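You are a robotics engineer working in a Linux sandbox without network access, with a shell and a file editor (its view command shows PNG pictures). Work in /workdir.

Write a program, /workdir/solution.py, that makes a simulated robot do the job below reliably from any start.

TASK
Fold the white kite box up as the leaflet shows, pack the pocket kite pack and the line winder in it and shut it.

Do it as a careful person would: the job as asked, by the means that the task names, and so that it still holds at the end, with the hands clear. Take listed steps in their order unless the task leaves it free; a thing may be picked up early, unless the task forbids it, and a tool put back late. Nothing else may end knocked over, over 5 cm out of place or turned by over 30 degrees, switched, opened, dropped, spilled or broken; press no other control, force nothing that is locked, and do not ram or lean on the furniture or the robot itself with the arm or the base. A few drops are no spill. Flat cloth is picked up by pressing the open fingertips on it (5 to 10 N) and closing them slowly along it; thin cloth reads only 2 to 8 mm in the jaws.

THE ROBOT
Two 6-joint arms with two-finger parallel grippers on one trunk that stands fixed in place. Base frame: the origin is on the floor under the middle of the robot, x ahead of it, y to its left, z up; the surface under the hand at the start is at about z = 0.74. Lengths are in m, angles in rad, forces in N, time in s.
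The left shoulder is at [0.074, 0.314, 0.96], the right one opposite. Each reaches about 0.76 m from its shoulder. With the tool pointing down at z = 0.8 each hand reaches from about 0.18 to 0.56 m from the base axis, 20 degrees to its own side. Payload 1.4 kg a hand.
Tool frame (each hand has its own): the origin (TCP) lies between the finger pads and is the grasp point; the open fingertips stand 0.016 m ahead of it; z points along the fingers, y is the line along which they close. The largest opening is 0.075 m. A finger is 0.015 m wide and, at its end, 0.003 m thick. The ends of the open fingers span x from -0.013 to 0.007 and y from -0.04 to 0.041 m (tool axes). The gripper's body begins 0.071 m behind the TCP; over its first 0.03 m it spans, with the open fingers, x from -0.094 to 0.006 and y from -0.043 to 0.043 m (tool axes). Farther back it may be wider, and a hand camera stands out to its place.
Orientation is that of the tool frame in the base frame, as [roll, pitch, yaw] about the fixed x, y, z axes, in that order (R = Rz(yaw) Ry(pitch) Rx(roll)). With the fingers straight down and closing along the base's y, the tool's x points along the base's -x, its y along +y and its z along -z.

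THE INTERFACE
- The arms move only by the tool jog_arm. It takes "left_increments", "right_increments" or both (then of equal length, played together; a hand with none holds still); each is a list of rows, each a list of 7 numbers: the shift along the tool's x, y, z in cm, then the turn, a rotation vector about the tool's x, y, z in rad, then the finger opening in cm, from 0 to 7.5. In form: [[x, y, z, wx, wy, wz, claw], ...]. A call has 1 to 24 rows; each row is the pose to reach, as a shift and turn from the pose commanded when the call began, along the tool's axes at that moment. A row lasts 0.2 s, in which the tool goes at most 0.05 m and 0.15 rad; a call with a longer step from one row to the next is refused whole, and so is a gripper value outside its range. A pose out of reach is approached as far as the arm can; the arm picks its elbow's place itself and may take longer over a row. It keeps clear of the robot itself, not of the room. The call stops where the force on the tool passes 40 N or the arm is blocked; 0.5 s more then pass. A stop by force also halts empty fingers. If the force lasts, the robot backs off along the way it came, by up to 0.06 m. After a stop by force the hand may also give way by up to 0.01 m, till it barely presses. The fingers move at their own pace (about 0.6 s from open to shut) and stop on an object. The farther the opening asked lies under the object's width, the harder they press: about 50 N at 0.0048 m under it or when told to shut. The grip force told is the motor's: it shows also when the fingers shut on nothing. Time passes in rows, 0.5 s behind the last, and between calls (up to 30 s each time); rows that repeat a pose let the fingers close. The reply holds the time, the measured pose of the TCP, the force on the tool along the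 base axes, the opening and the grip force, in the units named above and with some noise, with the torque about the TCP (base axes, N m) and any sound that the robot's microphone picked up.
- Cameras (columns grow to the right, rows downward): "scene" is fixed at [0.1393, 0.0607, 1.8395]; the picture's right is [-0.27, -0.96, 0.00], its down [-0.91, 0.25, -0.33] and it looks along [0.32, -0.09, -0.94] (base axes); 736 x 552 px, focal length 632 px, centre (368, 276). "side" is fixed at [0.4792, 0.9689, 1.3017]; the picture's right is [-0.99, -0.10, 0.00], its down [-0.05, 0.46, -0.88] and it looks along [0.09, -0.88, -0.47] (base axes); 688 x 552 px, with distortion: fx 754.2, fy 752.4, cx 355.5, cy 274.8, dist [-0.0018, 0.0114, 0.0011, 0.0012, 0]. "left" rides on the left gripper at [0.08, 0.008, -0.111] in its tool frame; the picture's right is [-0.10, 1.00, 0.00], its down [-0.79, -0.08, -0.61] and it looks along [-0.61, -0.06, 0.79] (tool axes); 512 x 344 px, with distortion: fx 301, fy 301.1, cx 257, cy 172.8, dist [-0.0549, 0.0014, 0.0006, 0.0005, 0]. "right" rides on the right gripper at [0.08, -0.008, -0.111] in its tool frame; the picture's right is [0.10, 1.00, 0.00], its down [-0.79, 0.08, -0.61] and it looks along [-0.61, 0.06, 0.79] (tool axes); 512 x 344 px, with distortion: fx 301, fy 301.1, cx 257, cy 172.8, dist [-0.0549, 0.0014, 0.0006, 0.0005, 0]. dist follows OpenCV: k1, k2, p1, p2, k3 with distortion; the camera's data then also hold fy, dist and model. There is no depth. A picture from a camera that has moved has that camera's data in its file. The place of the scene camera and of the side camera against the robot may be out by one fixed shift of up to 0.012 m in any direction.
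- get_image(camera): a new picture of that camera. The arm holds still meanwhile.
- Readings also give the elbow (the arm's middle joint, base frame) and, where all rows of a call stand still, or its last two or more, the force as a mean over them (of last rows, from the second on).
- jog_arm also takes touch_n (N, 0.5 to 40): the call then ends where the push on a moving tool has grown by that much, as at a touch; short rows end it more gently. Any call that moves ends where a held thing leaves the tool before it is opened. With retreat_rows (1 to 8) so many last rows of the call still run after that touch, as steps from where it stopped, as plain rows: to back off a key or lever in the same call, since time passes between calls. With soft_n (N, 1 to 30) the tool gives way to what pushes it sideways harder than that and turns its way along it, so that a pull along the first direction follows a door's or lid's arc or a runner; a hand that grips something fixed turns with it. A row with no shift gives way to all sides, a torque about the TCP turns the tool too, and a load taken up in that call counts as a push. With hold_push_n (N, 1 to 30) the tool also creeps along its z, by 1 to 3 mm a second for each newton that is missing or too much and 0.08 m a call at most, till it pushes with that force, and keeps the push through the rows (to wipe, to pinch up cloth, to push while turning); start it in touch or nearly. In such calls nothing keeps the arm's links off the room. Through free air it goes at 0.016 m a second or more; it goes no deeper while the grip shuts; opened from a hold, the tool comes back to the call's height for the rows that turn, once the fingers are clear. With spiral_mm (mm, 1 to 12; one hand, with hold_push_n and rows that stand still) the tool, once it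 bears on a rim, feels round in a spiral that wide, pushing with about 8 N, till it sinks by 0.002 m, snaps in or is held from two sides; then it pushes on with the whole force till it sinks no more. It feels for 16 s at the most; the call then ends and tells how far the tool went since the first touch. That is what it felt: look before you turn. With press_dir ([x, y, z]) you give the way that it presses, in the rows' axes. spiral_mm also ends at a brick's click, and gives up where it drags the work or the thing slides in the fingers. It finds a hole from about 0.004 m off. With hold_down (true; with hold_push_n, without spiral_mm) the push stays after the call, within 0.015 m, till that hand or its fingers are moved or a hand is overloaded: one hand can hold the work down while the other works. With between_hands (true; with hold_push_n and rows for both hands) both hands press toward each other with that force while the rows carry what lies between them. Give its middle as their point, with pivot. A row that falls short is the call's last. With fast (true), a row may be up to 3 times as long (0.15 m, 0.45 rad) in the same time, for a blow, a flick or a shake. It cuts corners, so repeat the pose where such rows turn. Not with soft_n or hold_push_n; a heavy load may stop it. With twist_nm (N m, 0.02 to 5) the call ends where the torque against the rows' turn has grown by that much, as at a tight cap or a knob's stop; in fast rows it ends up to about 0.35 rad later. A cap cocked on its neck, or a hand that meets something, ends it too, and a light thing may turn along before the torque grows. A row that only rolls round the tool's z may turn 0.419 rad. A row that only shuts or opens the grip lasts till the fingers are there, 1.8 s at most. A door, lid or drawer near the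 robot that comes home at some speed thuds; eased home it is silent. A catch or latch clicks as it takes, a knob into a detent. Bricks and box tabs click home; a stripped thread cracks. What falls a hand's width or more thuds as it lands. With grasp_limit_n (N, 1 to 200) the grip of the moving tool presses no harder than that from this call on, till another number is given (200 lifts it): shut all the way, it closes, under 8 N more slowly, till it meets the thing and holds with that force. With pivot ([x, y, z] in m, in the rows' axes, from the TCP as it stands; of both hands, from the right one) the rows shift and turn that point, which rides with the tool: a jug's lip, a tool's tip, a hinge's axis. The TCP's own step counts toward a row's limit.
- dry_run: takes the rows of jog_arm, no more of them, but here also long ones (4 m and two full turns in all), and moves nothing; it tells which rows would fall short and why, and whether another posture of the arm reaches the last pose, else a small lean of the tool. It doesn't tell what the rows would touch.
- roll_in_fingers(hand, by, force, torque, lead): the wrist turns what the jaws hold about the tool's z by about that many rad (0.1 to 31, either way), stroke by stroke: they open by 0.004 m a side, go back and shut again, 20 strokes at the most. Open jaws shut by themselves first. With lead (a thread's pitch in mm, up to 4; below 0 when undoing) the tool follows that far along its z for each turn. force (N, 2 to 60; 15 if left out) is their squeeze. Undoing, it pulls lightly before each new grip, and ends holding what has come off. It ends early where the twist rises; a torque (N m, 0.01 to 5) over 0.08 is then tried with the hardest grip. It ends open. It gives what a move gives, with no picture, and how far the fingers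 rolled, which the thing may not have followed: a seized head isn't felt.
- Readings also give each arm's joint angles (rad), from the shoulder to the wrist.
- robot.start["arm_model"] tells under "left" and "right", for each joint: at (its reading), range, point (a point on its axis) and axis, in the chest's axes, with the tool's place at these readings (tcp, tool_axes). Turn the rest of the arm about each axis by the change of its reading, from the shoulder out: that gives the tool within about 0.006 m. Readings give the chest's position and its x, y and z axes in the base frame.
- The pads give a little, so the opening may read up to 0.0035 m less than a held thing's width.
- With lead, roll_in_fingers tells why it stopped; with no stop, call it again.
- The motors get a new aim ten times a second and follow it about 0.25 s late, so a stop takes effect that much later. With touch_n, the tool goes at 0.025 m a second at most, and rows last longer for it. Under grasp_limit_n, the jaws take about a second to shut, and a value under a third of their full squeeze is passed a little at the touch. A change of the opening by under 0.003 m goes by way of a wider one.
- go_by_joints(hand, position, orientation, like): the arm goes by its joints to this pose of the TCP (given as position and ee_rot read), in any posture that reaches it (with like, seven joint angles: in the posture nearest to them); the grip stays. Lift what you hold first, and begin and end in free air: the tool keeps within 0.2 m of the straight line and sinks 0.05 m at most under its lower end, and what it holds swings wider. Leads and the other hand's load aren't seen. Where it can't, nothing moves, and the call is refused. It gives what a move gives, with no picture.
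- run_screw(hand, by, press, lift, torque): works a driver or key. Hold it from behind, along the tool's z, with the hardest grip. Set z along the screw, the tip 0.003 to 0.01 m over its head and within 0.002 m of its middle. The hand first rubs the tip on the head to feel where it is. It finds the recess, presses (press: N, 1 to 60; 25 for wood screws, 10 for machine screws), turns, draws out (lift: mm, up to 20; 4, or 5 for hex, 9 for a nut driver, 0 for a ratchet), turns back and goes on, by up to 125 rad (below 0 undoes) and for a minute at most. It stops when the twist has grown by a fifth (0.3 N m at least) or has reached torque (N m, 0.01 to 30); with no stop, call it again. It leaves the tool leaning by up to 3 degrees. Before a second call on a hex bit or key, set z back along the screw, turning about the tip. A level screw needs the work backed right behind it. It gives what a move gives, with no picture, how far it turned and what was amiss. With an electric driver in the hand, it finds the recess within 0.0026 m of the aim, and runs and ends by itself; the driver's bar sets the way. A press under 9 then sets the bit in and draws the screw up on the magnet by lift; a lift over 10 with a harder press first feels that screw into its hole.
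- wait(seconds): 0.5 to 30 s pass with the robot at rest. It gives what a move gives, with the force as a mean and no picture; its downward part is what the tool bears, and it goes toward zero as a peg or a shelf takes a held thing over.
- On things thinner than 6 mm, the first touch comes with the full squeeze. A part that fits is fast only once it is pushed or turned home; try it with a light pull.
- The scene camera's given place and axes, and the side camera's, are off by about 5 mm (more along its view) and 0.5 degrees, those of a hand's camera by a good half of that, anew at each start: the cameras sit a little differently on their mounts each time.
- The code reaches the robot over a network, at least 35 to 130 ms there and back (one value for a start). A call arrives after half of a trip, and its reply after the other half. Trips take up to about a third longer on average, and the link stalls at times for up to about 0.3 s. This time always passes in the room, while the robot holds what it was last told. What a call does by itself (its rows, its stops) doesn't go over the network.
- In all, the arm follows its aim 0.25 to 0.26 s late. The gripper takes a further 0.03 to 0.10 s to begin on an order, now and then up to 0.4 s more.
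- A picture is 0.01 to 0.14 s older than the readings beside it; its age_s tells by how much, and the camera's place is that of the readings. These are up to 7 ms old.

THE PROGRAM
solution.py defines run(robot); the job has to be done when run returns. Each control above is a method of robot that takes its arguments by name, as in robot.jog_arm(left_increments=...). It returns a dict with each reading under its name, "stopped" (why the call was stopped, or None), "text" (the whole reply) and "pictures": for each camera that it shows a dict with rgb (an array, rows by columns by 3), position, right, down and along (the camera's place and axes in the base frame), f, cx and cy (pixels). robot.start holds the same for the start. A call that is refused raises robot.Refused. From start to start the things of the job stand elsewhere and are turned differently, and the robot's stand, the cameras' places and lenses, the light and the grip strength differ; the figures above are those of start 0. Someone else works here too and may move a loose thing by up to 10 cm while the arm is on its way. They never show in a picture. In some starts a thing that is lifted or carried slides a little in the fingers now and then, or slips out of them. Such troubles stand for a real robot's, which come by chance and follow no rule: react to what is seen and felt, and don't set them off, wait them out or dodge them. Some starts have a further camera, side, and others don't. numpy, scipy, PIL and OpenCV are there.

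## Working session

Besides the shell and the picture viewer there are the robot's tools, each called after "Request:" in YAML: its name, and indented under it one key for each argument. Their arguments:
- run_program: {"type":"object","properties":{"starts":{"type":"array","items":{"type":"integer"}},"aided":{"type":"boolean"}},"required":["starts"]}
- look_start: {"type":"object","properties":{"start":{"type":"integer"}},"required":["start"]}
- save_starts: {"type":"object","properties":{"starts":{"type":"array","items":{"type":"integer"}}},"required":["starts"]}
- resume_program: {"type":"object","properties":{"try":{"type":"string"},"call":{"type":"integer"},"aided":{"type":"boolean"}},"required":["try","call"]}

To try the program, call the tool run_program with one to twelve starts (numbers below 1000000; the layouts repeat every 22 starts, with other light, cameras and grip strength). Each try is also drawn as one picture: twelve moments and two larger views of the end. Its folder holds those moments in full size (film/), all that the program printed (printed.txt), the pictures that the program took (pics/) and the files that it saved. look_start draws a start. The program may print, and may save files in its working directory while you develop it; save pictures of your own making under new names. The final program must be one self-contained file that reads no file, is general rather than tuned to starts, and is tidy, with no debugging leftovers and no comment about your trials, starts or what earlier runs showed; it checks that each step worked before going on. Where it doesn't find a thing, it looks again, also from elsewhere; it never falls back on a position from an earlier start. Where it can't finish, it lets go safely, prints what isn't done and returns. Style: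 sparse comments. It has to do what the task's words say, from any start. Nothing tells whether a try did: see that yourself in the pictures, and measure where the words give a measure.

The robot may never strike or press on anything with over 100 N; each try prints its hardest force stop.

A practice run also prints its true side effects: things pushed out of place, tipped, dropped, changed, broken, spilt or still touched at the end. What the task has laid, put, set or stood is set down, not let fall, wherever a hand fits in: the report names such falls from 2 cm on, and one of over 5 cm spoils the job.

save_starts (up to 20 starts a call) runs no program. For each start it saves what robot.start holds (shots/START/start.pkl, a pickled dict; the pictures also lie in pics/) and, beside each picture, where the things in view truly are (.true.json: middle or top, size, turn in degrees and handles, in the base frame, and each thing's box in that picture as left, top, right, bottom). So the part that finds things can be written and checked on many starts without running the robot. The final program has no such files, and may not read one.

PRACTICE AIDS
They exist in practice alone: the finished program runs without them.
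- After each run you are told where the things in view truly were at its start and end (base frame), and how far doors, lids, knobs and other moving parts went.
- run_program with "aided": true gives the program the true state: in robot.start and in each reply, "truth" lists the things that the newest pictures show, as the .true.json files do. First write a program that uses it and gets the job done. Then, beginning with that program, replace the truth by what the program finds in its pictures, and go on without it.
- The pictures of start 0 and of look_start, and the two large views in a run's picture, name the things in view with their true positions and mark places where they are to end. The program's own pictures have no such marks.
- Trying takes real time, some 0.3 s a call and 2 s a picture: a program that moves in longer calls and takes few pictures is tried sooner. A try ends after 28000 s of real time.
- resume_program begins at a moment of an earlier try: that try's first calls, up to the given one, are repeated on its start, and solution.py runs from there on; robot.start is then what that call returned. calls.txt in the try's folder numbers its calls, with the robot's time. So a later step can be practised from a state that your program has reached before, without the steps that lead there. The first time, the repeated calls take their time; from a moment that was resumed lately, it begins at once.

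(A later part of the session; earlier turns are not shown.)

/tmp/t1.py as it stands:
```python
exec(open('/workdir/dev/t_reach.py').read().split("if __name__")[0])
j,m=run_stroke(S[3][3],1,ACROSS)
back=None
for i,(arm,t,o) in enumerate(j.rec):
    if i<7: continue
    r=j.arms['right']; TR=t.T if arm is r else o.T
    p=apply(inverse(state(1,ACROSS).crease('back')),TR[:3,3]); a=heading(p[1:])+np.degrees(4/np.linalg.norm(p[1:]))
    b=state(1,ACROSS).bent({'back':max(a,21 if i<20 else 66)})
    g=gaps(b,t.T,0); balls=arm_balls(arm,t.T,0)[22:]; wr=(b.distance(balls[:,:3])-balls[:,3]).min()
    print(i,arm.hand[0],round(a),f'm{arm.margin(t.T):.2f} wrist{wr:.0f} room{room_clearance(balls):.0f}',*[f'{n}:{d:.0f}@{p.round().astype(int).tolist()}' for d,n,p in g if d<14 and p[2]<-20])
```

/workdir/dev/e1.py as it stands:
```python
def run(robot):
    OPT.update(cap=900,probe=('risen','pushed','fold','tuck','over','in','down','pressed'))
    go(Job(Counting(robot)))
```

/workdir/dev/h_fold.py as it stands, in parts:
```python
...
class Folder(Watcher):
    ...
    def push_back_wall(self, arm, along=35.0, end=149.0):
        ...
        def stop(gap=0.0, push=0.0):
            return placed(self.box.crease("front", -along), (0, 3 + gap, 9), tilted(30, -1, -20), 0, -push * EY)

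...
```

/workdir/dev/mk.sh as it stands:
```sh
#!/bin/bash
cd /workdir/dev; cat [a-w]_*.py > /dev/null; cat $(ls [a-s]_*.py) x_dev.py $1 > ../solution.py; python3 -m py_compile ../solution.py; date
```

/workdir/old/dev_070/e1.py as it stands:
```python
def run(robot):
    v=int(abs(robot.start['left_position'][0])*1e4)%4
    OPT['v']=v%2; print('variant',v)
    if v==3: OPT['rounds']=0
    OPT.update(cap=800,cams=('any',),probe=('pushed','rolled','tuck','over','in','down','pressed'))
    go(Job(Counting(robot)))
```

```bash
cd /workdir; for s in 0 8; do sed -n '/state2 /,$p' runs/071_start$s/log.txt | cut -c1-170 | head -22; done; grep -h miss runs/071_start*/log.txt | awk '{print $6,$5}' | sort | uniq -c; ls runs/071_start0/pics | grep side.png | head -5
```

```text
== state2 at call 130: raise the front wall (cpu 16)
148 raise_back [454, 86] 160 e[-9, 2]+1 front=86(+5) back=21 F91 B21 q0.80
153   risen [454, 86] 160 back=61
      l tip [ 28.4 -10.7   3.6] aim [ 28.6 -10.1   3. ] F [ -2.    0.4 -15.1] w 0.0
      r tip [32.6 84.7 52.6] aim [35.  88.9 42.4] F [ 0.   0.2 -0.1] w 0.0
159   pushed [449, 100] 140 back=124 lid=4 fe+=-10 fe-=-10
      l tip [-36.9 -62.    4.8] aim [-35.  -59.5  10.5] F [0.2 1.9 0.5] w 0.0
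      r tip [42.5 40.7  4.5] aim [35.  14.  31.7] F [ 0.2 -3.4 -1.8] w 0.0
166 raise_back [458, 96] 148 e[-9, 2]-0 back=67 lid=1 F86 B68 q0.79
178 bring_to [434, 82] 160 e[-8, 2]+0 back=65 F86 B65 q0.76
184 raise_back [434, 82] 160 e[-8, 2]+0 front=85 F85 B65 q0.75
189   risen [434, 82] 160 back=67 lid=-0
      l tip [ 32.8 -10.5   3.7] aim [ 29.8 -10.4   3. ] F [ -1.7   0.4 -15.4] w 0.0
      r tip [33.9 88.3 42.4] aim [35.  88.9 42.4] F [0.3 0.8 0.3] w 0.0
195   pushed [431, 89] 136 back=126 lid=2
      l tip [-35.7 -57.9   7.8] aim [-35.  -59.5  10.5] F [0.1 1.1 0.3] w 0.0
      r tip [47.  37.7 12.2] aim [35.  14.  31.7] F [-1.4 -4.3 -4.4] w 0.0
202 raise_back [447, 82] 148 e[-8, 1]-0 back=71 F84 B72 q0.78
214 bring_to [434, 82] 160 e[-8, 2]-0 back=67 F83 B68 q0.77
220 raise_back [434, 82] 160 e[-8, 2]-0  F84 B68 q0.77
225   risen [434, 82] 160 back=71 lid=0
      l tip [ 29.  -10.3   3.5] aim [ 29.5 -10.5   3. ] F [ -1.3   0.3 -14.9] w 0.0
== state2 at call 134: raise the front wall (cpu 17)
152 raise_back [431, 89] 162 e[3, -2]-0 back=21 F88 B21 q0.84
157   risen [431, 89] 162 back=64
      l tip [ 28.8 -11.2   4. ] aim [ 29.7 -10.1   3. ] F [ -0.6   0.3 -14.8] w 0.0
      r tip [32.8 83.9 54.7] aim [35.  88.9 42.4] F [-0.1 -0.1 -1.2] w 0.0
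163   pushed [425, 103] 140 back=124 lid=3 fe+=-10
      l tip [-36.2 -61.6   6.8] aim [-35.  -59.5  10.5] F [-0.3  2.   0.3] w 0.0
      r tip [44.1 40.   3.9] aim [35.  14.  31.7] F [-1.3 -5.7 -3.1] w 0.0
170 raise_back [434, 100] 149 e[2, -2]-0 back=67 lid=1 F87 B68 q0.79
182 bring_to [422, 87] 160 e[3, -1]-0 back=65 F86 B65 q0.80
188 raise_back [422, 87] 160 e[2, -2]-0  F87 B64 q0.78
193   risen [422, 87] 160 back=68
      l tip [ 28.4 -12.    3.8] aim [ 29.6 -10.8   3. ] F [ -0.8   0.3 -14.5] w 0.0
      r tip [35.1 90.  42.3] aim [35.  88.9 42.4] F [0. 0. 0.] w 0.0
199   pushed [415, 101] 136 back=127
      l tip [-35.6 -59.7   7.4] aim [-35.  -59.5  10.5] F [-0.1  1.7  0.3] w 0.0
      r tip [44.1 41.   3.7] aim [35.  14.  31.7] F [-0.7 -4.  -1.8] w 0.0
206 raise_back [424, 99] 145 e[3, -3]-0 back=71 fe+=-10(-3) F85 B70 q0.77
218 bring_to [421, 87] 160 e[2, 0]-0 front=85 back=68 F84 B68 q0.78
224 raise_back [421, 87] 160 e[2, -1]-0  F86 B68 q0.74
229   risen [421, 87] 160 back=71 lid=-0
      l tip [ 29.3 -11.5   3.9] aim [ 29.5 -10.8   3. ] F [ -0.7   0.2 -14.3] w 0.0
      1 calibrate left
      2 calibrate right
      3 clear_view right
      3 push_back_wall left
000_side.png
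184_side.png
190_side.png
222_side.png
228_side.png
```

```bash
cd /workdir && sed -i 's/self.box.crease("front", -along)/self.box.crease("front", along)/' dev/h_fold.py && for l in -20 -10 -5; do sed -i -E "s/tilted\(30, -1, -?[0-9]+\)/tilted(30, -1, $l)/" dev/h_fold.py; python dev/t_reach.py push | tail -1;  python /tmp/t1.py | sed -n '18p;19p;34p'; done; grep -h miss runs/071_start*/log.txt
```

```text
push           m=0.35 step 0/55 [ 39.  49.  69.  68. 105.  20.] [0.39 0.31 0.31 0.39 0.4  0.31]
24 l 56 m0.45 wrist175 room81
25 l 56 m0.45 wrist161 room69
40 l 149 m0.45 wrist64 room71 tuck:7@[7, -45, -86]
push           m=0.35 step 0/55 [ 39.  49.  69.  68. 105.  20.] [0.39 0.31 0.31 0.3  0.15 0.31]
24 l 56 m0.51 wrist170 room68
25 l 56 m0.50 wrist157 room55
40 l 149 m0.49 wrist69 room57 tuck:7@[7, -45, -86]
push           m=0.17 step 54/55 [ -6.  69.  63.  78.  35. -39.] [ 0.23  0.09  0.22  0.11 -0.06  0.31]
24 l 56 m0.33 wrist166 room62
25 l 56 m0.41 wrist154 room48
40 l 149 m0.48 wrist67 room50 tuck:7@[7, -45, -86]
    513 miss 5.3 0.012 left push_back_wall
    25 miss 5.2 0.009 right calibrate
    73 miss 6.2 0.014 left calibrate
    93 miss 5.1 0.008 right clear_view
    96 miss 6.5 0.009 right clear_view
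    51 miss 5.6 0.015 right clear_view
    31 miss 6.1 0.017 right calibrate
    172 miss 5.2 0.010 left push_back_wall
    433 miss 5.5 0.017 left push_back_wall
```

```bash
cd /workdir && sed -i -E "s/tilted\(30, -1, -?[0-9]+\)/tilted(30, -1, -15)/" dev/h_fold.py; python dev/t_reach.py push | tail -1; dev/mk.sh e1.py
```

```text
push           m=0.35 step 0/55 [ 39.  49.  69.  68. 105.  20.] [0.39 0.31 0.31 0.39 0.35 0.31]
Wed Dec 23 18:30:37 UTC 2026
```

Request:
run_program:
  starts: [0,5,18,8]
  aided: true

```text
start 0: the program ran to its end; ended at 909 s after 432 calls; force stops 0; side effects: none; picture: runs/072_start0/film.png
truly, at the start (base frame, m): white kite box middle [0.506, 0.1, 0.741], turned 160.0 degrees; pocket kite pack middle [0.525, 0.366, 0.749], turned 16.0 degrees; white kite box inside top [0.505, 0.096, 0.743], turned 160.0 degrees; line winder middle [0.544, -0.248, 0.748], turned 11.0 degrees; white kite box tuck flap middle [0.42, -0.136, 0.741], turned to -0.0 degrees (shut 90.0, open 0.0); white kite box right front ear middle [0.428, 0.219, 0.741], turned to -0.0 degrees (shut 90.0, open 0.0); white kite box right inner wall middle [0.33, 0.165, 0.741], turned to 0.0 degrees (shut 90.0, open 0.0)
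truly, at the end (base frame, m): white kite box middle [0.447, 0.093, 0.741], turned 163.0 degrees; pocket kite pack middle [0.525, 0.366, 0.749], turned 16.0 degrees; white kite box inside top [0.446, 0.089, 0.743], turned 163.0 degrees; line winder middle [0.5, -0.378, 0.748], turned 10.0 degrees; white kite box tuck flap middle [0.405, -0.043, 0.916], turned to 0.4 degrees (shut 90.0, open 0.0); white kite box right front ear middle [0.357, 0.187, 0.769], turned to -11.0 degrees (shut 90.0, open 0.0); white kite box front wall middle [0.465, 0.148, 0.771], turned to 87.0 degrees (shut 90.0, open 0.0); white kite box right lid wing middle [0.316, 0.021, 0.844], turned to 0.1 degrees (shut 90.0, open 0.0); white kite box right outer wall middle [0.33, 0.13, 0.742], turned to 0.1 degrees (shut 90.0, open 0.0); white kite box lid middle [0.415, -0.009, 0.844], turned to 0.8 degrees (shut 90.0, open 0.0); white kite box left lid wing middle [0.514, -0.041, 0.844], turned to 0.1 degrees (shut 90.0, open 0.0); white kite box right wall top middle [0.299, 0.14, 0.742], turned to -0.1 degrees (shut 90.0, open 0.0); white kite box right inner wall middle [0.268, 0.149, 0.742], turned to -0.0 degrees (shut 90.0, open 0.0); white kite box right back ear middle [0.317, 0.061, 0.767], turned to 0.2 degrees (shut 90.0, open 0.0); white kite box back wall middle [0.426, 0.026, 0.768], turned to 63.3 degrees (shut 90.0, open 0.0); white kite box left front ear middle [0.575, 0.118, 0.769], turned to -10.6 degrees (shut 90.0, open 0.0)
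truly, parts that move: white kite box tuck flap turns from 90 (shut) to 0 (open) degrees: -0 at the start, -0 to 1 on the way, 0.4 at the end; white kite box right front ear turns from 90 (shut) to 0 (open) degrees: -0 at the start, -28.3 to 0.1 on the way, -11 at the end; white kite box right inner wall turns from 90 (shut) to 0 (open) degrees: 0 at the start, 0 to 0 on the way, -0 at the end; white kite box front wall turns from 90 (shut) to 0 (open) degrees: 0 at the start, 0 to 148.7 on the way, 87 at the end; white kite box right outer wall turns from 90 (shut) to 0 (open) degrees: -0 at the start, -0 to 2 on the way, 0.1 at the end; white kite box right wall top turns from 90 (shut) to 0 (open) degrees: -0 at the start, -0.1 to -0 on the way, -0.1 at the end; white kite box left front ear turns from 90 (shut) to 0 (open) degrees: -0 at the start, -28.3 to 0.2 on the way, -10.6 at the end; white kite box right back ear turns from 90 (shut) to 0 (open) degrees: 0 at the start, 0 to 0.4 on the way, 0.2 at the end

start 5: the program ran to its end; ended at 1590 s after 819 calls; force stops 0; side effects: none; picture: runs/072_start5/film.png
truly, at the start (base frame, m): white kite box middle [0.469, -0.062, 0.741], turned 14.0 degrees; pocket kite pack middle [0.368, 0.363, 0.749], turned -12.0 degrees; white kite box inside top [0.468, -0.059, 0.743], turned 14.0 degrees; line winder middle [0.439, -0.333, 0.748], turned -47.0 degrees; white kite box left lid wing middle [0.326, 0.078, 0.741], turned to 0.0 degrees (shut 90.0, open 0.0); white kite box tuck flap middle [0.407, 0.181, 0.741], turned to -0.0 degrees (shut 90.0, open 0.0); white kite box lid middle [0.427, 0.103, 0.741], turned to -0.0 degrees (shut 90.0, open 0.0); white kite box left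 back ear middle [0.337, -0.008, 0.741], turned to 0.0 degrees (shut 90.0, open 0.0); white kite box left inner wall middle [0.286, -0.108, 0.741], turned to 0.0 degrees (shut 90.0, open 0.0); white kite box left wall top middle [0.318, -0.101, 0.741], turned to 0.0 degrees (shut 90.0, open 0.0); white kite box left outer wall middle [0.35, -0.092, 0.741], turned to -0.0 degrees (shut 90.0, open 0.0); white kite box left front ear middle [0.378, -0.173, 0.741], turned to -0.0 degrees (shut 90.0, open 0.0); white kite box back wall middle [0.448, 0.021, 0.741], turned to -0.0 degrees (shut 90.0, open 0.0); white kite box right lid wing middle [0.527, 0.129, 0.741], turned to 0.0 degrees (shut 90.0, open 0.0); white kite box front wall middle [0.49, -0.146, 0.741], turned to 0.0 degrees (shut 90.0, open 0.0); white kite box right back ear middle [0.56, 0.048, 0.741], turned to 0.0 degrees (shut 90.0, open 0.0)
truly, at the end (base frame, m): white kite box middle [0.325, -0.003, 0.741], turned -119.0 degrees; pocket kite pack middle [0.357, -0.01, 0.752], turned -119.0 degrees; white kite box inside top [0.329, -0.005, 0.743], turned -119.0 degrees; line winder middle [0.304, 0.02, 0.751], turned 58.0 degrees; white kite box right lid wing middle [0.304, -0.088, 0.851], turned to 82.2 degrees (shut 90.0, open 0.0); white kite box left lid wing middle [0.385, 0.057, 0.851], turned to 92.4 degrees (shut 90.0, open 0.0); white kite box left wall top middle [0.369, 0.076, 0.8], turned to 91.3 degrees (shut 90.0, open 0.0); white kite box lid middle [0.364, -0.024, 0.854], turned to 9.8 degrees (shut 90.0, open 0.0); white kite box tuck flap middle [0.333, -0.007, 0.916], turned to 61.1 degrees (shut 90.0, open 0.0); white kite box left outer wall middle [0.371, 0.079, 0.771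], turned to 89.5 degrees (shut 90.0, open 0.0); white kite box left inner wall middle [0.367, 0.073, 0.771], turned to 88.0 degrees (shut 90.0, open 0.0); white kite box right wall top middle [0.281, -0.081, 0.801], turned to 83.2 degrees (shut 90.0, open 0.0); white kite box right outer wall middle [0.279, -0.084, 0.771], turned to 89.6 degrees (shut 90.0, open 0.0); white kite box right inner wall middle [0.283, -0.078, 0.772], turned to 96.0 degrees (shut 90.0, open 0.0); white kite box back wall middle [0.374, -0.03, 0.771], turned to 91.3 degrees (shut 90.0, open 0.0); white kite box front wall middle [0.276, 0.025, 0.771], turned to 91.2 degrees (shut 90.0, open 0.0)
truly, parts that move: white kite box left lid wing turns from 90 (shut) to 0 (open) degrees: 0 at the start, -0.3 to 162.8 on the way, 92.4 at the end; white kite box tuck flap turns from 90 (shut) to 0 (open) degrees: -0 at the start, -1 to 120.1 on the way, 61.1 at the end; white kite box lid turns from 90 (shut) to 0 (open) degrees: -0 at the start, -33 to 28.1 on the way, 9.8 at the end; white kite box left back ear turns from 90 (shut) to 0 (open) degrees: 0 at the start, -8 to 147.6 on the way, 89.5 at the end; white kite box left inner wall turns from 90 (shut) to 0 (open) degrees: 0 at the start, -0.2 to 109.5 on the way, 88 at the end; white kite box left wall top turns from 90 (shut) to 0 (open) degrees: 0 at the start, -1.9 to 98.3 on the way, 91.3 at the end; white kite box left outer wall turns from 90 (shut) to 0 (open) degrees: -0 at the start, -0.2 to 90.4 on the way, 89.5 at the end; white kite box left front ear turns from 90 (shut) to 0 (open) degrees: -0 at the start, -28.9 to 150.6 on the way, 89.5 at the end

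start 18: the program ran to its end; ended at 958 s after 465 calls; force stops 0; side effects: none; picture: runs/072_start18/film.png
truly, at the start (base frame, m): white kite box middle [0.372, 0.039, 0.741], turned -79.0 degrees; pocket kite pack middle [0.34, 0.377, 0.749], turned -138.0 degrees; white kite box inside top [0.376, 0.04, 0.743], turned -79.0 degrees; line winder middle [0.373, -0.349, 0.748], turned 50.0 degrees; white kite box left wall top middle [0.343, 0.192, 0.741], turned to 0.0 degrees (shut 90.0, open 0.0); white kite box left outer wall middle [0.349, 0.16, 0.741], turned to -0.0 degrees (shut 90.0, open 0.0); white kite box left inner wall middle [0.337, 0.224, 0.741], turned to 0.0 degrees (shut 90.0, open 0.0); white kite box right front ear middle [0.31, -0.089, 0.741], turned to -0.0 degrees (shut 90.0, open 0.0); white kite box left back ear middle [0.434, 0.168, 0.741], turned to 0.0 degrees (shut 90.0, open 0.0); white kite box right wall top middle [0.401, -0.114, 0.741], turned to 0.0 degrees (shut 90.0, open 0.0); white kite box right inner wall middle [0.407, -0.146, 0.741], turned to 0.0 degrees (shut 90.0, open 0.0); white kite box left front ear middle [0.267, 0.136, 0.741], turned to -0.0 degrees (shut 90.0, open 0.0); white kite box right outer wall middle [0.395, -0.082, 0.741], turned to -0.0 degrees (shut 90.0, open 0.0); white kite box front wall middle [0.288, 0.023, 0.741], turned to 0.0 degrees (shut 90.0, open 0.0); white kite box back wall middle [0.456, 0.055, 0.741], turned to -0.0 degrees (shut 90.0, open 0.0); white kite box left lid wing middle [0.521, 0.173, 0.741], turned to 0.0 degrees (shut 90.0, open 0.0)
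truly, at the end (base frame, m): white kite box middle [0.449, 0.101, 0.741], turned 162.0 degrees; pocket kite pack middle [0.313, 0.438, 0.749], turned -135.0 degrees; white kite box inside top [0.448, 0.097, 0.743], turned 162.0 degrees; line winder middle [0.373, -0.349, 0.748], turned 50.0 degrees; white kite box right front ear middle [0.36, 0.196, 0.769], turned to -11.1 degrees (shut 90.0, open 0.0); white kite box tuck flap middle [0.405, -0.036, 0.916], turned to 0.6 degrees (shut 90.0, open 0.0); white kite box front wall middle [0.467, 0.156, 0.771], turned to 86.1 degrees (shut 90.0, open 0.0); white kite box right lid wing middle [0.317, 0.03, 0.844], turned to 0.1 degrees (shut 90.0, open 0.0); white kite box right outer wall middle [0.332, 0.139, 0.742], turned to 0.1 degrees (shut 90.0, open 0.0); white kite box right wall top middle [0.301, 0.149, 0.742], turned to 0.1 degrees (shut 90.0, open 0.0); white kite box left lid wing middle [0.515, -0.034, 0.844], turned to 0.2 degrees (shut 90.0, open 0.0); white kite box lid middle [0.416, -0.002, 0.843], turned to 0.7 degrees (shut 90.0, open 0.0); white kite box right inner wall middle [0.27, 0.159, 0.742], turned to -0.0 degrees (shut 90.0, open 0.0); white kite box right back ear middle [0.319, 0.07, 0.767], turned to 0.2 degrees (shut 90.0, open 0.0); white kite box back wall middle [0.428, 0.034, 0.768], turned to 62.9 degrees (shut 90.0, open 0.0); white kite box left front ear middle [0.578, 0.125, 0.769], turned to -10.6 degrees (shut 90.0, open 0.0)
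truly, parts that move: white kite box left wall top turns from 90 (shut) to 0 (open) degrees: 0 at the start, -0.1 to 0 on the way, -0 at the end; white kite box left outer wall turns from 90 (shut) to 0 (open) degrees: -0 at the start, -0.1 to 3.3 on the way, 0.1 at the end; white kite box left inner wall turns from 90 (shut) to 0 (open) degrees: 0 at the start, 0 to 0.2 on the way, -0 at the end; white kite box right front ear turns from 90 (shut) to 0 (open) degrees: -0 at the start, -30.5 to 0.2 on the way, -11.1 at the end; white kite box left back ear turns from 90 (shut) to 0 (open) degrees: 0 at the start, -0.4 to 0.2 on the way, 0.1 at the end; white kite box right wall top turns from 90 (shut) to 0 (open) degrees: 0 at the start, 0 to 0.3 on the way, 0.1 at the end; white kite box right inner wall turns from 90 (shut) to 0 (open) degrees: 0 at the start, 0 to 0 on the way, -0 at the end; white kite box left front ear turns from 90 (shut) to 0 (open) degrees: -0 at the start, -30.5 to 0.2 on the way, -10.6 at the end

start 8: the program ran to its end; ended at 1574 s after 804 calls; force stops 0; side effects: none; picture: runs/072_start8/film.png
truly, at the start (base frame, m): white kite box middle [0.46, -0.092, 0.741], turned -180.0 degrees; pocket kite pack middle [0.373, 0.3, 0.749], turned 114.0 degrees; white kite box inside top [0.46, -0.096, 0.743], turned -180.0 degrees; line winder middle [0.396, -0.495, 0.748], turned -19.0 degrees; white kite box right lid wing middle [0.358, -0.264, 0.741], turned to 0.0 degrees (shut 90.0, open 0.0); white kite box right back ear middle [0.346, -0.178, 0.741], turned to 0.0 degrees (shut 90.0, open 0.0); white kite box right front ear middle [0.345, -0.008, 0.741], turned to -0.0 degrees (shut 90.0,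 open 0.0); white kite box right inner wall middle [0.272, -0.093, 0.741], turned to -0.0 degrees (shut 90.0, open 0.0); white kite box right wall top middle [0.304, -0.093, 0.741], turned to -0.0 degrees (shut 90.0, open 0.0); white kite box lid middle [0.461, -0.263, 0.741], turned to -0.0 degrees (shut 90.0, open 0.0); white kite box right outer wall middle [0.337, -0.093, 0.741], turned to -0.0 degrees (shut 90.0, open 0.0); white kite box back wall middle [0.461, -0.178, 0.741], turned to -0.0 degrees (shut 90.0, open 0.0); white kite box tuck flap middle [0.462, -0.343, 0.741], turned to -0.0 degrees (shut 90.0, open 0.0); white kite box front wall middle [0.459, -0.006, 0.741], turned to 0.0 degrees (shut 90.0, open 0.0); white kite box left lid wing middle [0.565, -0.263, 0.741], turned to 0.0 degrees (shut 90.0, open 0.0); white kite box left back ear middle [0.576, -0.176, 0.741], turned to 0.0 degrees (shut 90.0, open 0.0)
truly, at the end (base frame, m): white kite box middle [0.316, 0.01, 0.741], turned -121.0 degrees; pocket kite pack middle [0.343, 0.0, 0.752], turned -120.0 degrees; white kite box inside top [0.32, 0.007, 0.743], turned -121.0 degrees; line winder middle [0.293, 0.025, 0.751], turned 63.0 degrees; white kite box left lid wing middle [0.38, 0.067, 0.852], turned to 90.2 degrees (shut 90.0, open 0.0); white kite box right lid wing middle [0.293, -0.076, 0.852], turned to 82.1 degrees (shut 90.0, open 0.0); white kite box left wall top middle [0.363, 0.087, 0.801], turned to 80.8 degrees (shut 90.0, open 0.0); white kite box left front ear middle [0.335, 0.104, 0.771], turned to 89.5 degrees (shut 90.0, open 0.0); white kite box tuck flap middle [0.326, 0.004, 0.912], turned to 72.6 degrees (shut 90.0, open 0.0); white kite box left outer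 wall middle [0.365, 0.089, 0.771], turned to 89.6 degrees (shut 90.0, open 0.0); white kite box lid middle [0.356, -0.014, 0.855], turned to 8.1 degrees (shut 90.0, open 0.0); white kite box left inner wall middle [0.361, 0.083, 0.773], turned to 98.4 degrees (shut 90.0, open 0.0); white kite box right wall top middle [0.269, -0.067, 0.801], turned to 84.0 degrees (shut 90.0, open 0.0); white kite box right outer wall middle [0.268, -0.07, 0.771], turned to 89.6 degrees (shut 90.0, open 0.0); white kite box right inner wall middle [0.271, -0.064, 0.772], turned to 95.4 degrees (shut 90.0, open 0.0); white kite box back wall middle [0.364, -0.019, 0.771], turned to 91.3 degrees (shut 90.0, open 0.0)
truly, parts that move: white kite box right lid wing turns from 90 (shut) to 0 (open) degrees: 0 at the start, 0 to 165.4 on the way, 82.1 at the end; white kite box right back ear turns from 90 (shut) to 0 (open) degrees: 0 at the start, -10.6 to 151 on the way, 89.5 at the end; white kite box right front ear turns from 90 (shut) to 0 (open) degrees: -0 at the start, -28.5 to 152.3 on the way, 89.5 at the end; white kite box right inner wall turns from 90 (shut) to 0 (open) degrees: -0 at the start, -0.5 to 110.1 on the way, 95.4 at the end; white kite box right wall top turns from 90 (shut) to 0 (open) degrees: -0 at the start, -0 to 98 on the way, 84 at the end; white kite box lid turns from 90 (shut) to 0 (open) degrees: -0 at the start, -42 to 28.4 on the way, 8.1 at the end; white kite box right outer wall turns from 90 (shut) to 0 (open) degrees: -0 at the start, -0.2 to 90.8 on the way, 89.6 at the end; white kite box back wall turns from 90 (shut) to 0 (open) degrees: -0 at the start, -0 to 141.2 on the way, 91.3 at the end
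```

```bash
cd /workdir; for s in 0 18 5 8; do echo == $s; sed -n '/state2 /,/state3/p' runs/072_start$s/log.txt | cut -c1-170 | head -12; done; echo; sed -n '/state10 /,$p' runs/072_start8/log.txt | cut -c1-150 | head -70
```

```text
== 0
== state2 at call 129: raise the front wall (cpu 19)
147 raise_back [452, 87] 160 e[-9, 1]+0 front=84(+5) back=21 F90 B21 q0.80
152   risen [452, 87] 160 back=62
      l tip [ 27.9 -10.6   2.7] aim [ 28.8 -10.4   3. ] F [ -1.    0.2 -13.6] w 0.0
      r tip [34.5 85.1 45.2] aim [35.  88.9 42.4] F [0.3 2.4 0.8] w 0.0
158   pushed [454, 91] 163 front=91 back=112 lid=6 fe-=-11
      l tip [ 35.2 -64.7   6. ] aim [ 35.  -59.5  10.5] F [-0.5  3.2  0.3] w 0.0
      r tip [35.7 53.8  3.3] aim [35.  14.  31.7] F [ 0.4 -6.6 -3.6] w 0.0
165 raise_back [456, 94] 163 e[-8, 2]-0 front=87 back=58 lid=1 F87 B58 q0.77
177 bring_to [434, 83] 160 e[-8, 2]+1 back=56 F86 B56 q0.78
183 raise_back [434, 83] 160 e[-9, 2]+1 front=86(+3) F89 B56 q0.78
188   risen [434, 83] 160 back=62
== 18
== state2 at call 162: raise the front wall (cpu 20)
180 raise_back [434, 99] 163 e[-12, -3]+0 back=22 F86 B22 q0.89
185   risen [434, 99] 163 back=61
      l tip [ 31.  -12.    4.2] aim [ 30.8 -10.5   3. ] F [  0.4   0.1 -14.2] w 0.0
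      r tip [33.5 84.6 50.8] aim [35.  88.9 42.4] F [0.3 0.7 0.1] w 0.0
191   pushed [437, 103] 166 front=89 back=111 lid=6
      l tip [ 36.5 -64.1   7.2] aim [ 35.  -59.5  10.5] F [-1.4  3.8 -0. ] w 0.0
      r tip [34.2 53.4  3.5] aim [35.  14.  31.7] F [ 0.1 -7.8 -4.3] w 0.0
198 raise_back [440, 106] 165 e[-12, -2]+0 front=87 back=57 lid=1 F87 B57 q0.83
204 raise_back [440, 106] 165 e[-12, -2]+0  F87 B57 q0.82
209   risen [440, 106] 165 back=61
      l tip [ 29.3 -11.2   4.3] aim [ 30.1 -10.1   3. ] F [ -1.    0.4 -15.5] w 0.0
== 5
== state2 at call 169: raise the front wall (cpu 20)
187 raise_back [436, 87] 158 e[-5, 4]-0 back=22 F86 B21 q0.83
192   risen [436, 87] 158 front=85 back=62
      l tip [ 31. -12.   3.] aim [29.5 -9.7  3. ] F [ -1.    0.2 -13.5] w 0.0
      r tip [34.7 85.  48.5] aim [35.  88.9 42.4] F [0.3 1.1 0.4] w 0.0
198   pushed [438, 91] 160 front=90 back=113 lid=6 fe+=-11
      l tip [ 35.  -64.4   5.2] aim [ 35.  -59.5  10.5] F [-0.9  3.2  0.4] w 0.0
      r tip [36.6 54.1  2.7] aim [35.  14.  31.7] F [ 0.3 -6.8 -3.6] w 0.0
205 raise_back [441, 94] 160 e[-4, 4]-0 front=87 back=58 lid=1 F87 B58 q0.82
211 raise_back [441, 94] 160 e[-5, 4]-0  F87 B58 q0.80
216   risen [441, 94] 160 back=61
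      l tip [ 28.7 -10.9   3.1] aim [29.6 -9.9  3. ] F [ -0.8   0.2 -13.5] w 0.0
== 8
== state2 at call 135: raise the front wall (cpu 17)
153 raise_back [428, 82] 161 e[2, -2]+0 back=21 F87 B21 q0.82
158   risen [428, 82] 161 back=63
      l tip [ 28.4 -10.8   3.7] aim [ 29.5 -10.    3. ] F [  0.2   0.1 -14.1] w 0.0
      r tip [33.2 84.1 53.8] aim [35.  88.9 42.4] F [-0.4 -1.  -2. ] w 0.0
164   pushed [430, 85] 164 tilt 2 front=92 back=111 lid=5 fe+=-11 fe-=-10
      l tip [ 37.3 -61.8   6.7] aim [ 35.  -59.5  10.5] F [-1.   2.9  0. ] w 0.0
      r tip [38.  57.4  3.3] aim [35.  14.  31.7] F [ 0.2 -7.7 -3.9] w 0.0
171 raise_back [435, 90] 164 e[3, -2]-0 front=87 back=57 lid=1 F86 B57 q0.83
177 raise_back [435, 90] 164 e[1, -2]-0  F88 B56 q0.81
182   risen [435, 90] 164 back=63
      l tip [ 28.4 -11.7   3.7] aim [ 29.3 -11.1   3. ] F [  0.4   0.  -13.9] w 0.0

== state10 at call 533: pack the line winder (cpu 46)
    goal 22 got 35 r 39 extra -1.0
    goal 57 got 51 r 34 extra -0.4
    goal 73 got 67 r 34 extra 0.2
    goal 89 got 91 r 34 extra 0.0
    goal 113 got 116 r 33 extra -0.3
    goal 138 got 143 r 32 extra -0.9
    goal 156 got 162 r 30 extra -1.0
554 fold_flaps [395, -3] -90 e[3, 0]-0 w+=95 F86 B85 q0.63
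    goal 22 got 36 r 40 extra -1.0
    goal 58 got 53 r 34 extra -0.5
    goal 75 got 70 r 35 extra 0.0
    goal 92 got 94 r 35 extra -0.1
    goal 116 got 118 r 32 extra -0.3
    goal 140 got 141 r 30 extra -0.5
    goal 156 got 160 r 28 extra -0.9
575 fold_flaps [393, -1] -90 e[3, -1]+0 w-=91 F86 B85 q0.63
588   fold [398, -1] -88 back=83 lid=-42 tuck=128 w+=80
      l tip [-91.  -22.7  63.5] aim [-90.5 -22.   65. ] F [  1.1   1.6 -13.8] w 0.0
      r tip [ 30.2 126.7 137.4] aim [ 34.  129.4 125.4] F [-3.   7.9 -5.7] w 2.2
594   fold [396, -3] -89 lid=2 tuck=73
      l tip [-91.  -22.8  63.6] aim [-90.5 -22.   65. ] F [  1.4   2.  -14.2] w 0.0
604 fold_flaps [396, -3] -89 e[2, -1]-0 w+=80(+14) F86 B81 q0.57
  TRACKFAIL w+
== state11 at call 604: fold the lid's flaps (cpu 53)
    609 miss 5.4 0.019 right push_round
    goal 21 got 27 r 89 extra -1.0
    goal 42 got 40 r 92 extra -0.5
    goal 55 got 46 r 89 extra 0.5
    goal 61 got 53 r 87 extra 1.5
    goal 68 got 73 r 91 extra 0.2
624 close [355, -12] -112 e[2, -1]-0 lid=6(+2) w+=82 F87 B90 q0.61
636 bring_to [394, -1] -92 e[3, -1]-1 w-=91(+3) F86 B89 q0.57
    goal 24 got 30 r 92 extra -1.0
    goal 45 got 38 r 92 extra 0.0
    goal 53 got 45 r 89 extra 1.0
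    goal 61 got 56 r 87 extra 2.0
    goal 71 got 77 r 99 extra 0.3
656 close [316, 8] -122 e[4, -2]+0 t+=82 i+=97 F86 B90 q0.57
668 bring_to [391, 3] -92 e[3, -1]-0 w-=91(+3) F87 B89 q0.61
    goal 25 got 30 r 92 extra -1.0
    goal 45 got 36 r 91 extra 0.0
    goal 52 got 46 r 90 extra 1.0
    goal 61 got 57 r 86 extra 2.0
    goal 72 got 68 r 84 extra 3.0
    goal 74 got 71 r 85 extra 3.0
689 close [314, 9] -124 e[3, -1]+0 lid=7(+3) F86 B90 q0.53
TROUBLE 689 Trouble('the lid does not come down') ['close:1792', 'attempts:1646']
698 carry_out [314, 9] -124 e[3, -1]+0 back=91(-2) lid=7(+4) F86 B89 q0.53
710 bring_to [391, 1] -92 e[3, -1]-0 lid=7(+3) w+=82(+3) w-=90(+3) F87 B89 q0.57
    goal 25 got 31 r 91 extra -1.0
    goal 46 got 36 r 90 extra 0.0
    goal 51 got 44 r 89 extra 1.0
    goal 59 got 52 r 86 extra 2.0
    goal 67 got 66 r 88 extra 2.4
    goal 74 got 69 r 82 extra 3.0
    goal 74 got 79 r 97 extra 1.6
732 close [320, 5] -124 e[3, -1]+0  F86 B90 q0.56
744 bring_to [392, 1] -92 e[3, -1]-1 lid=7(+3) w-=90(+4) F87 B89 q0.58
    goal 26 got 31 r 91 extra -1.0
    goal 46 got 37 r 91 extra 0.0
    goal 52 got 47 r 91 extra 1.0
    goal 62 got 58 r 87 extra 2.0
    goal 73 got 68 r 84 extra 3.0
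    goal 74 got 79 r 97 extra 1.7
765 close [321, 6] -123 e[3, -2]-0 t+=84(-2) i+=96(+2) F86 B90 q0.56
777 bring_to [391, 2] -92 e[4, -1]-0 lid=8(+3) w-=90(+3) F87 B89 q0.57
    goal 26 got 31 r 91 extra -1.0
    goal 46 got 36 r 90 extra 0.0
    goal 52 got 42 r 89 extra 1.0
```

```bash
cd /workdir && cp -r dev old/dev_072 && wc -l dev/*.py
```

```text
   137 dev/a_geo.py
   153 dev/b_model.py
   276 dev/c_fit.py
   193 dev/d_robot.py
    26 dev/dry.py
     3 dev/e1.py
    32 dev/e2.py
   123 dev/e_room.py
    11 dev/ed.py
   173 dev/f_sight.py
   348 dev/h_fold.py
   221 dev/i_pack.py
   218 dev/j_job.py
    61 dev/lib0.py
    40 dev/mosaic.py
    22 dev/sheet.py
    48 dev/t_cal.py
    41 dev/t_cal2.py
    18 dev/t_cal3.py
    18 dev/t_cal4.py
    37 dev/t_cal5.py
    47 dev/t_cal6.py
    38 dev/t_cal7.py
    25 dev/t_cal8.py
    13 dev/t_find.py
    31 dev/t_geo.py
    25 dev/t_lib.py
    28 dev/t_look.py
    46 dev/t_reach.py
    27 dev/t_scan.py
    28 dev/t_stiff.py
     8 dev/t_walls.py
   139 dev/x_dev.py
  2654 total
```

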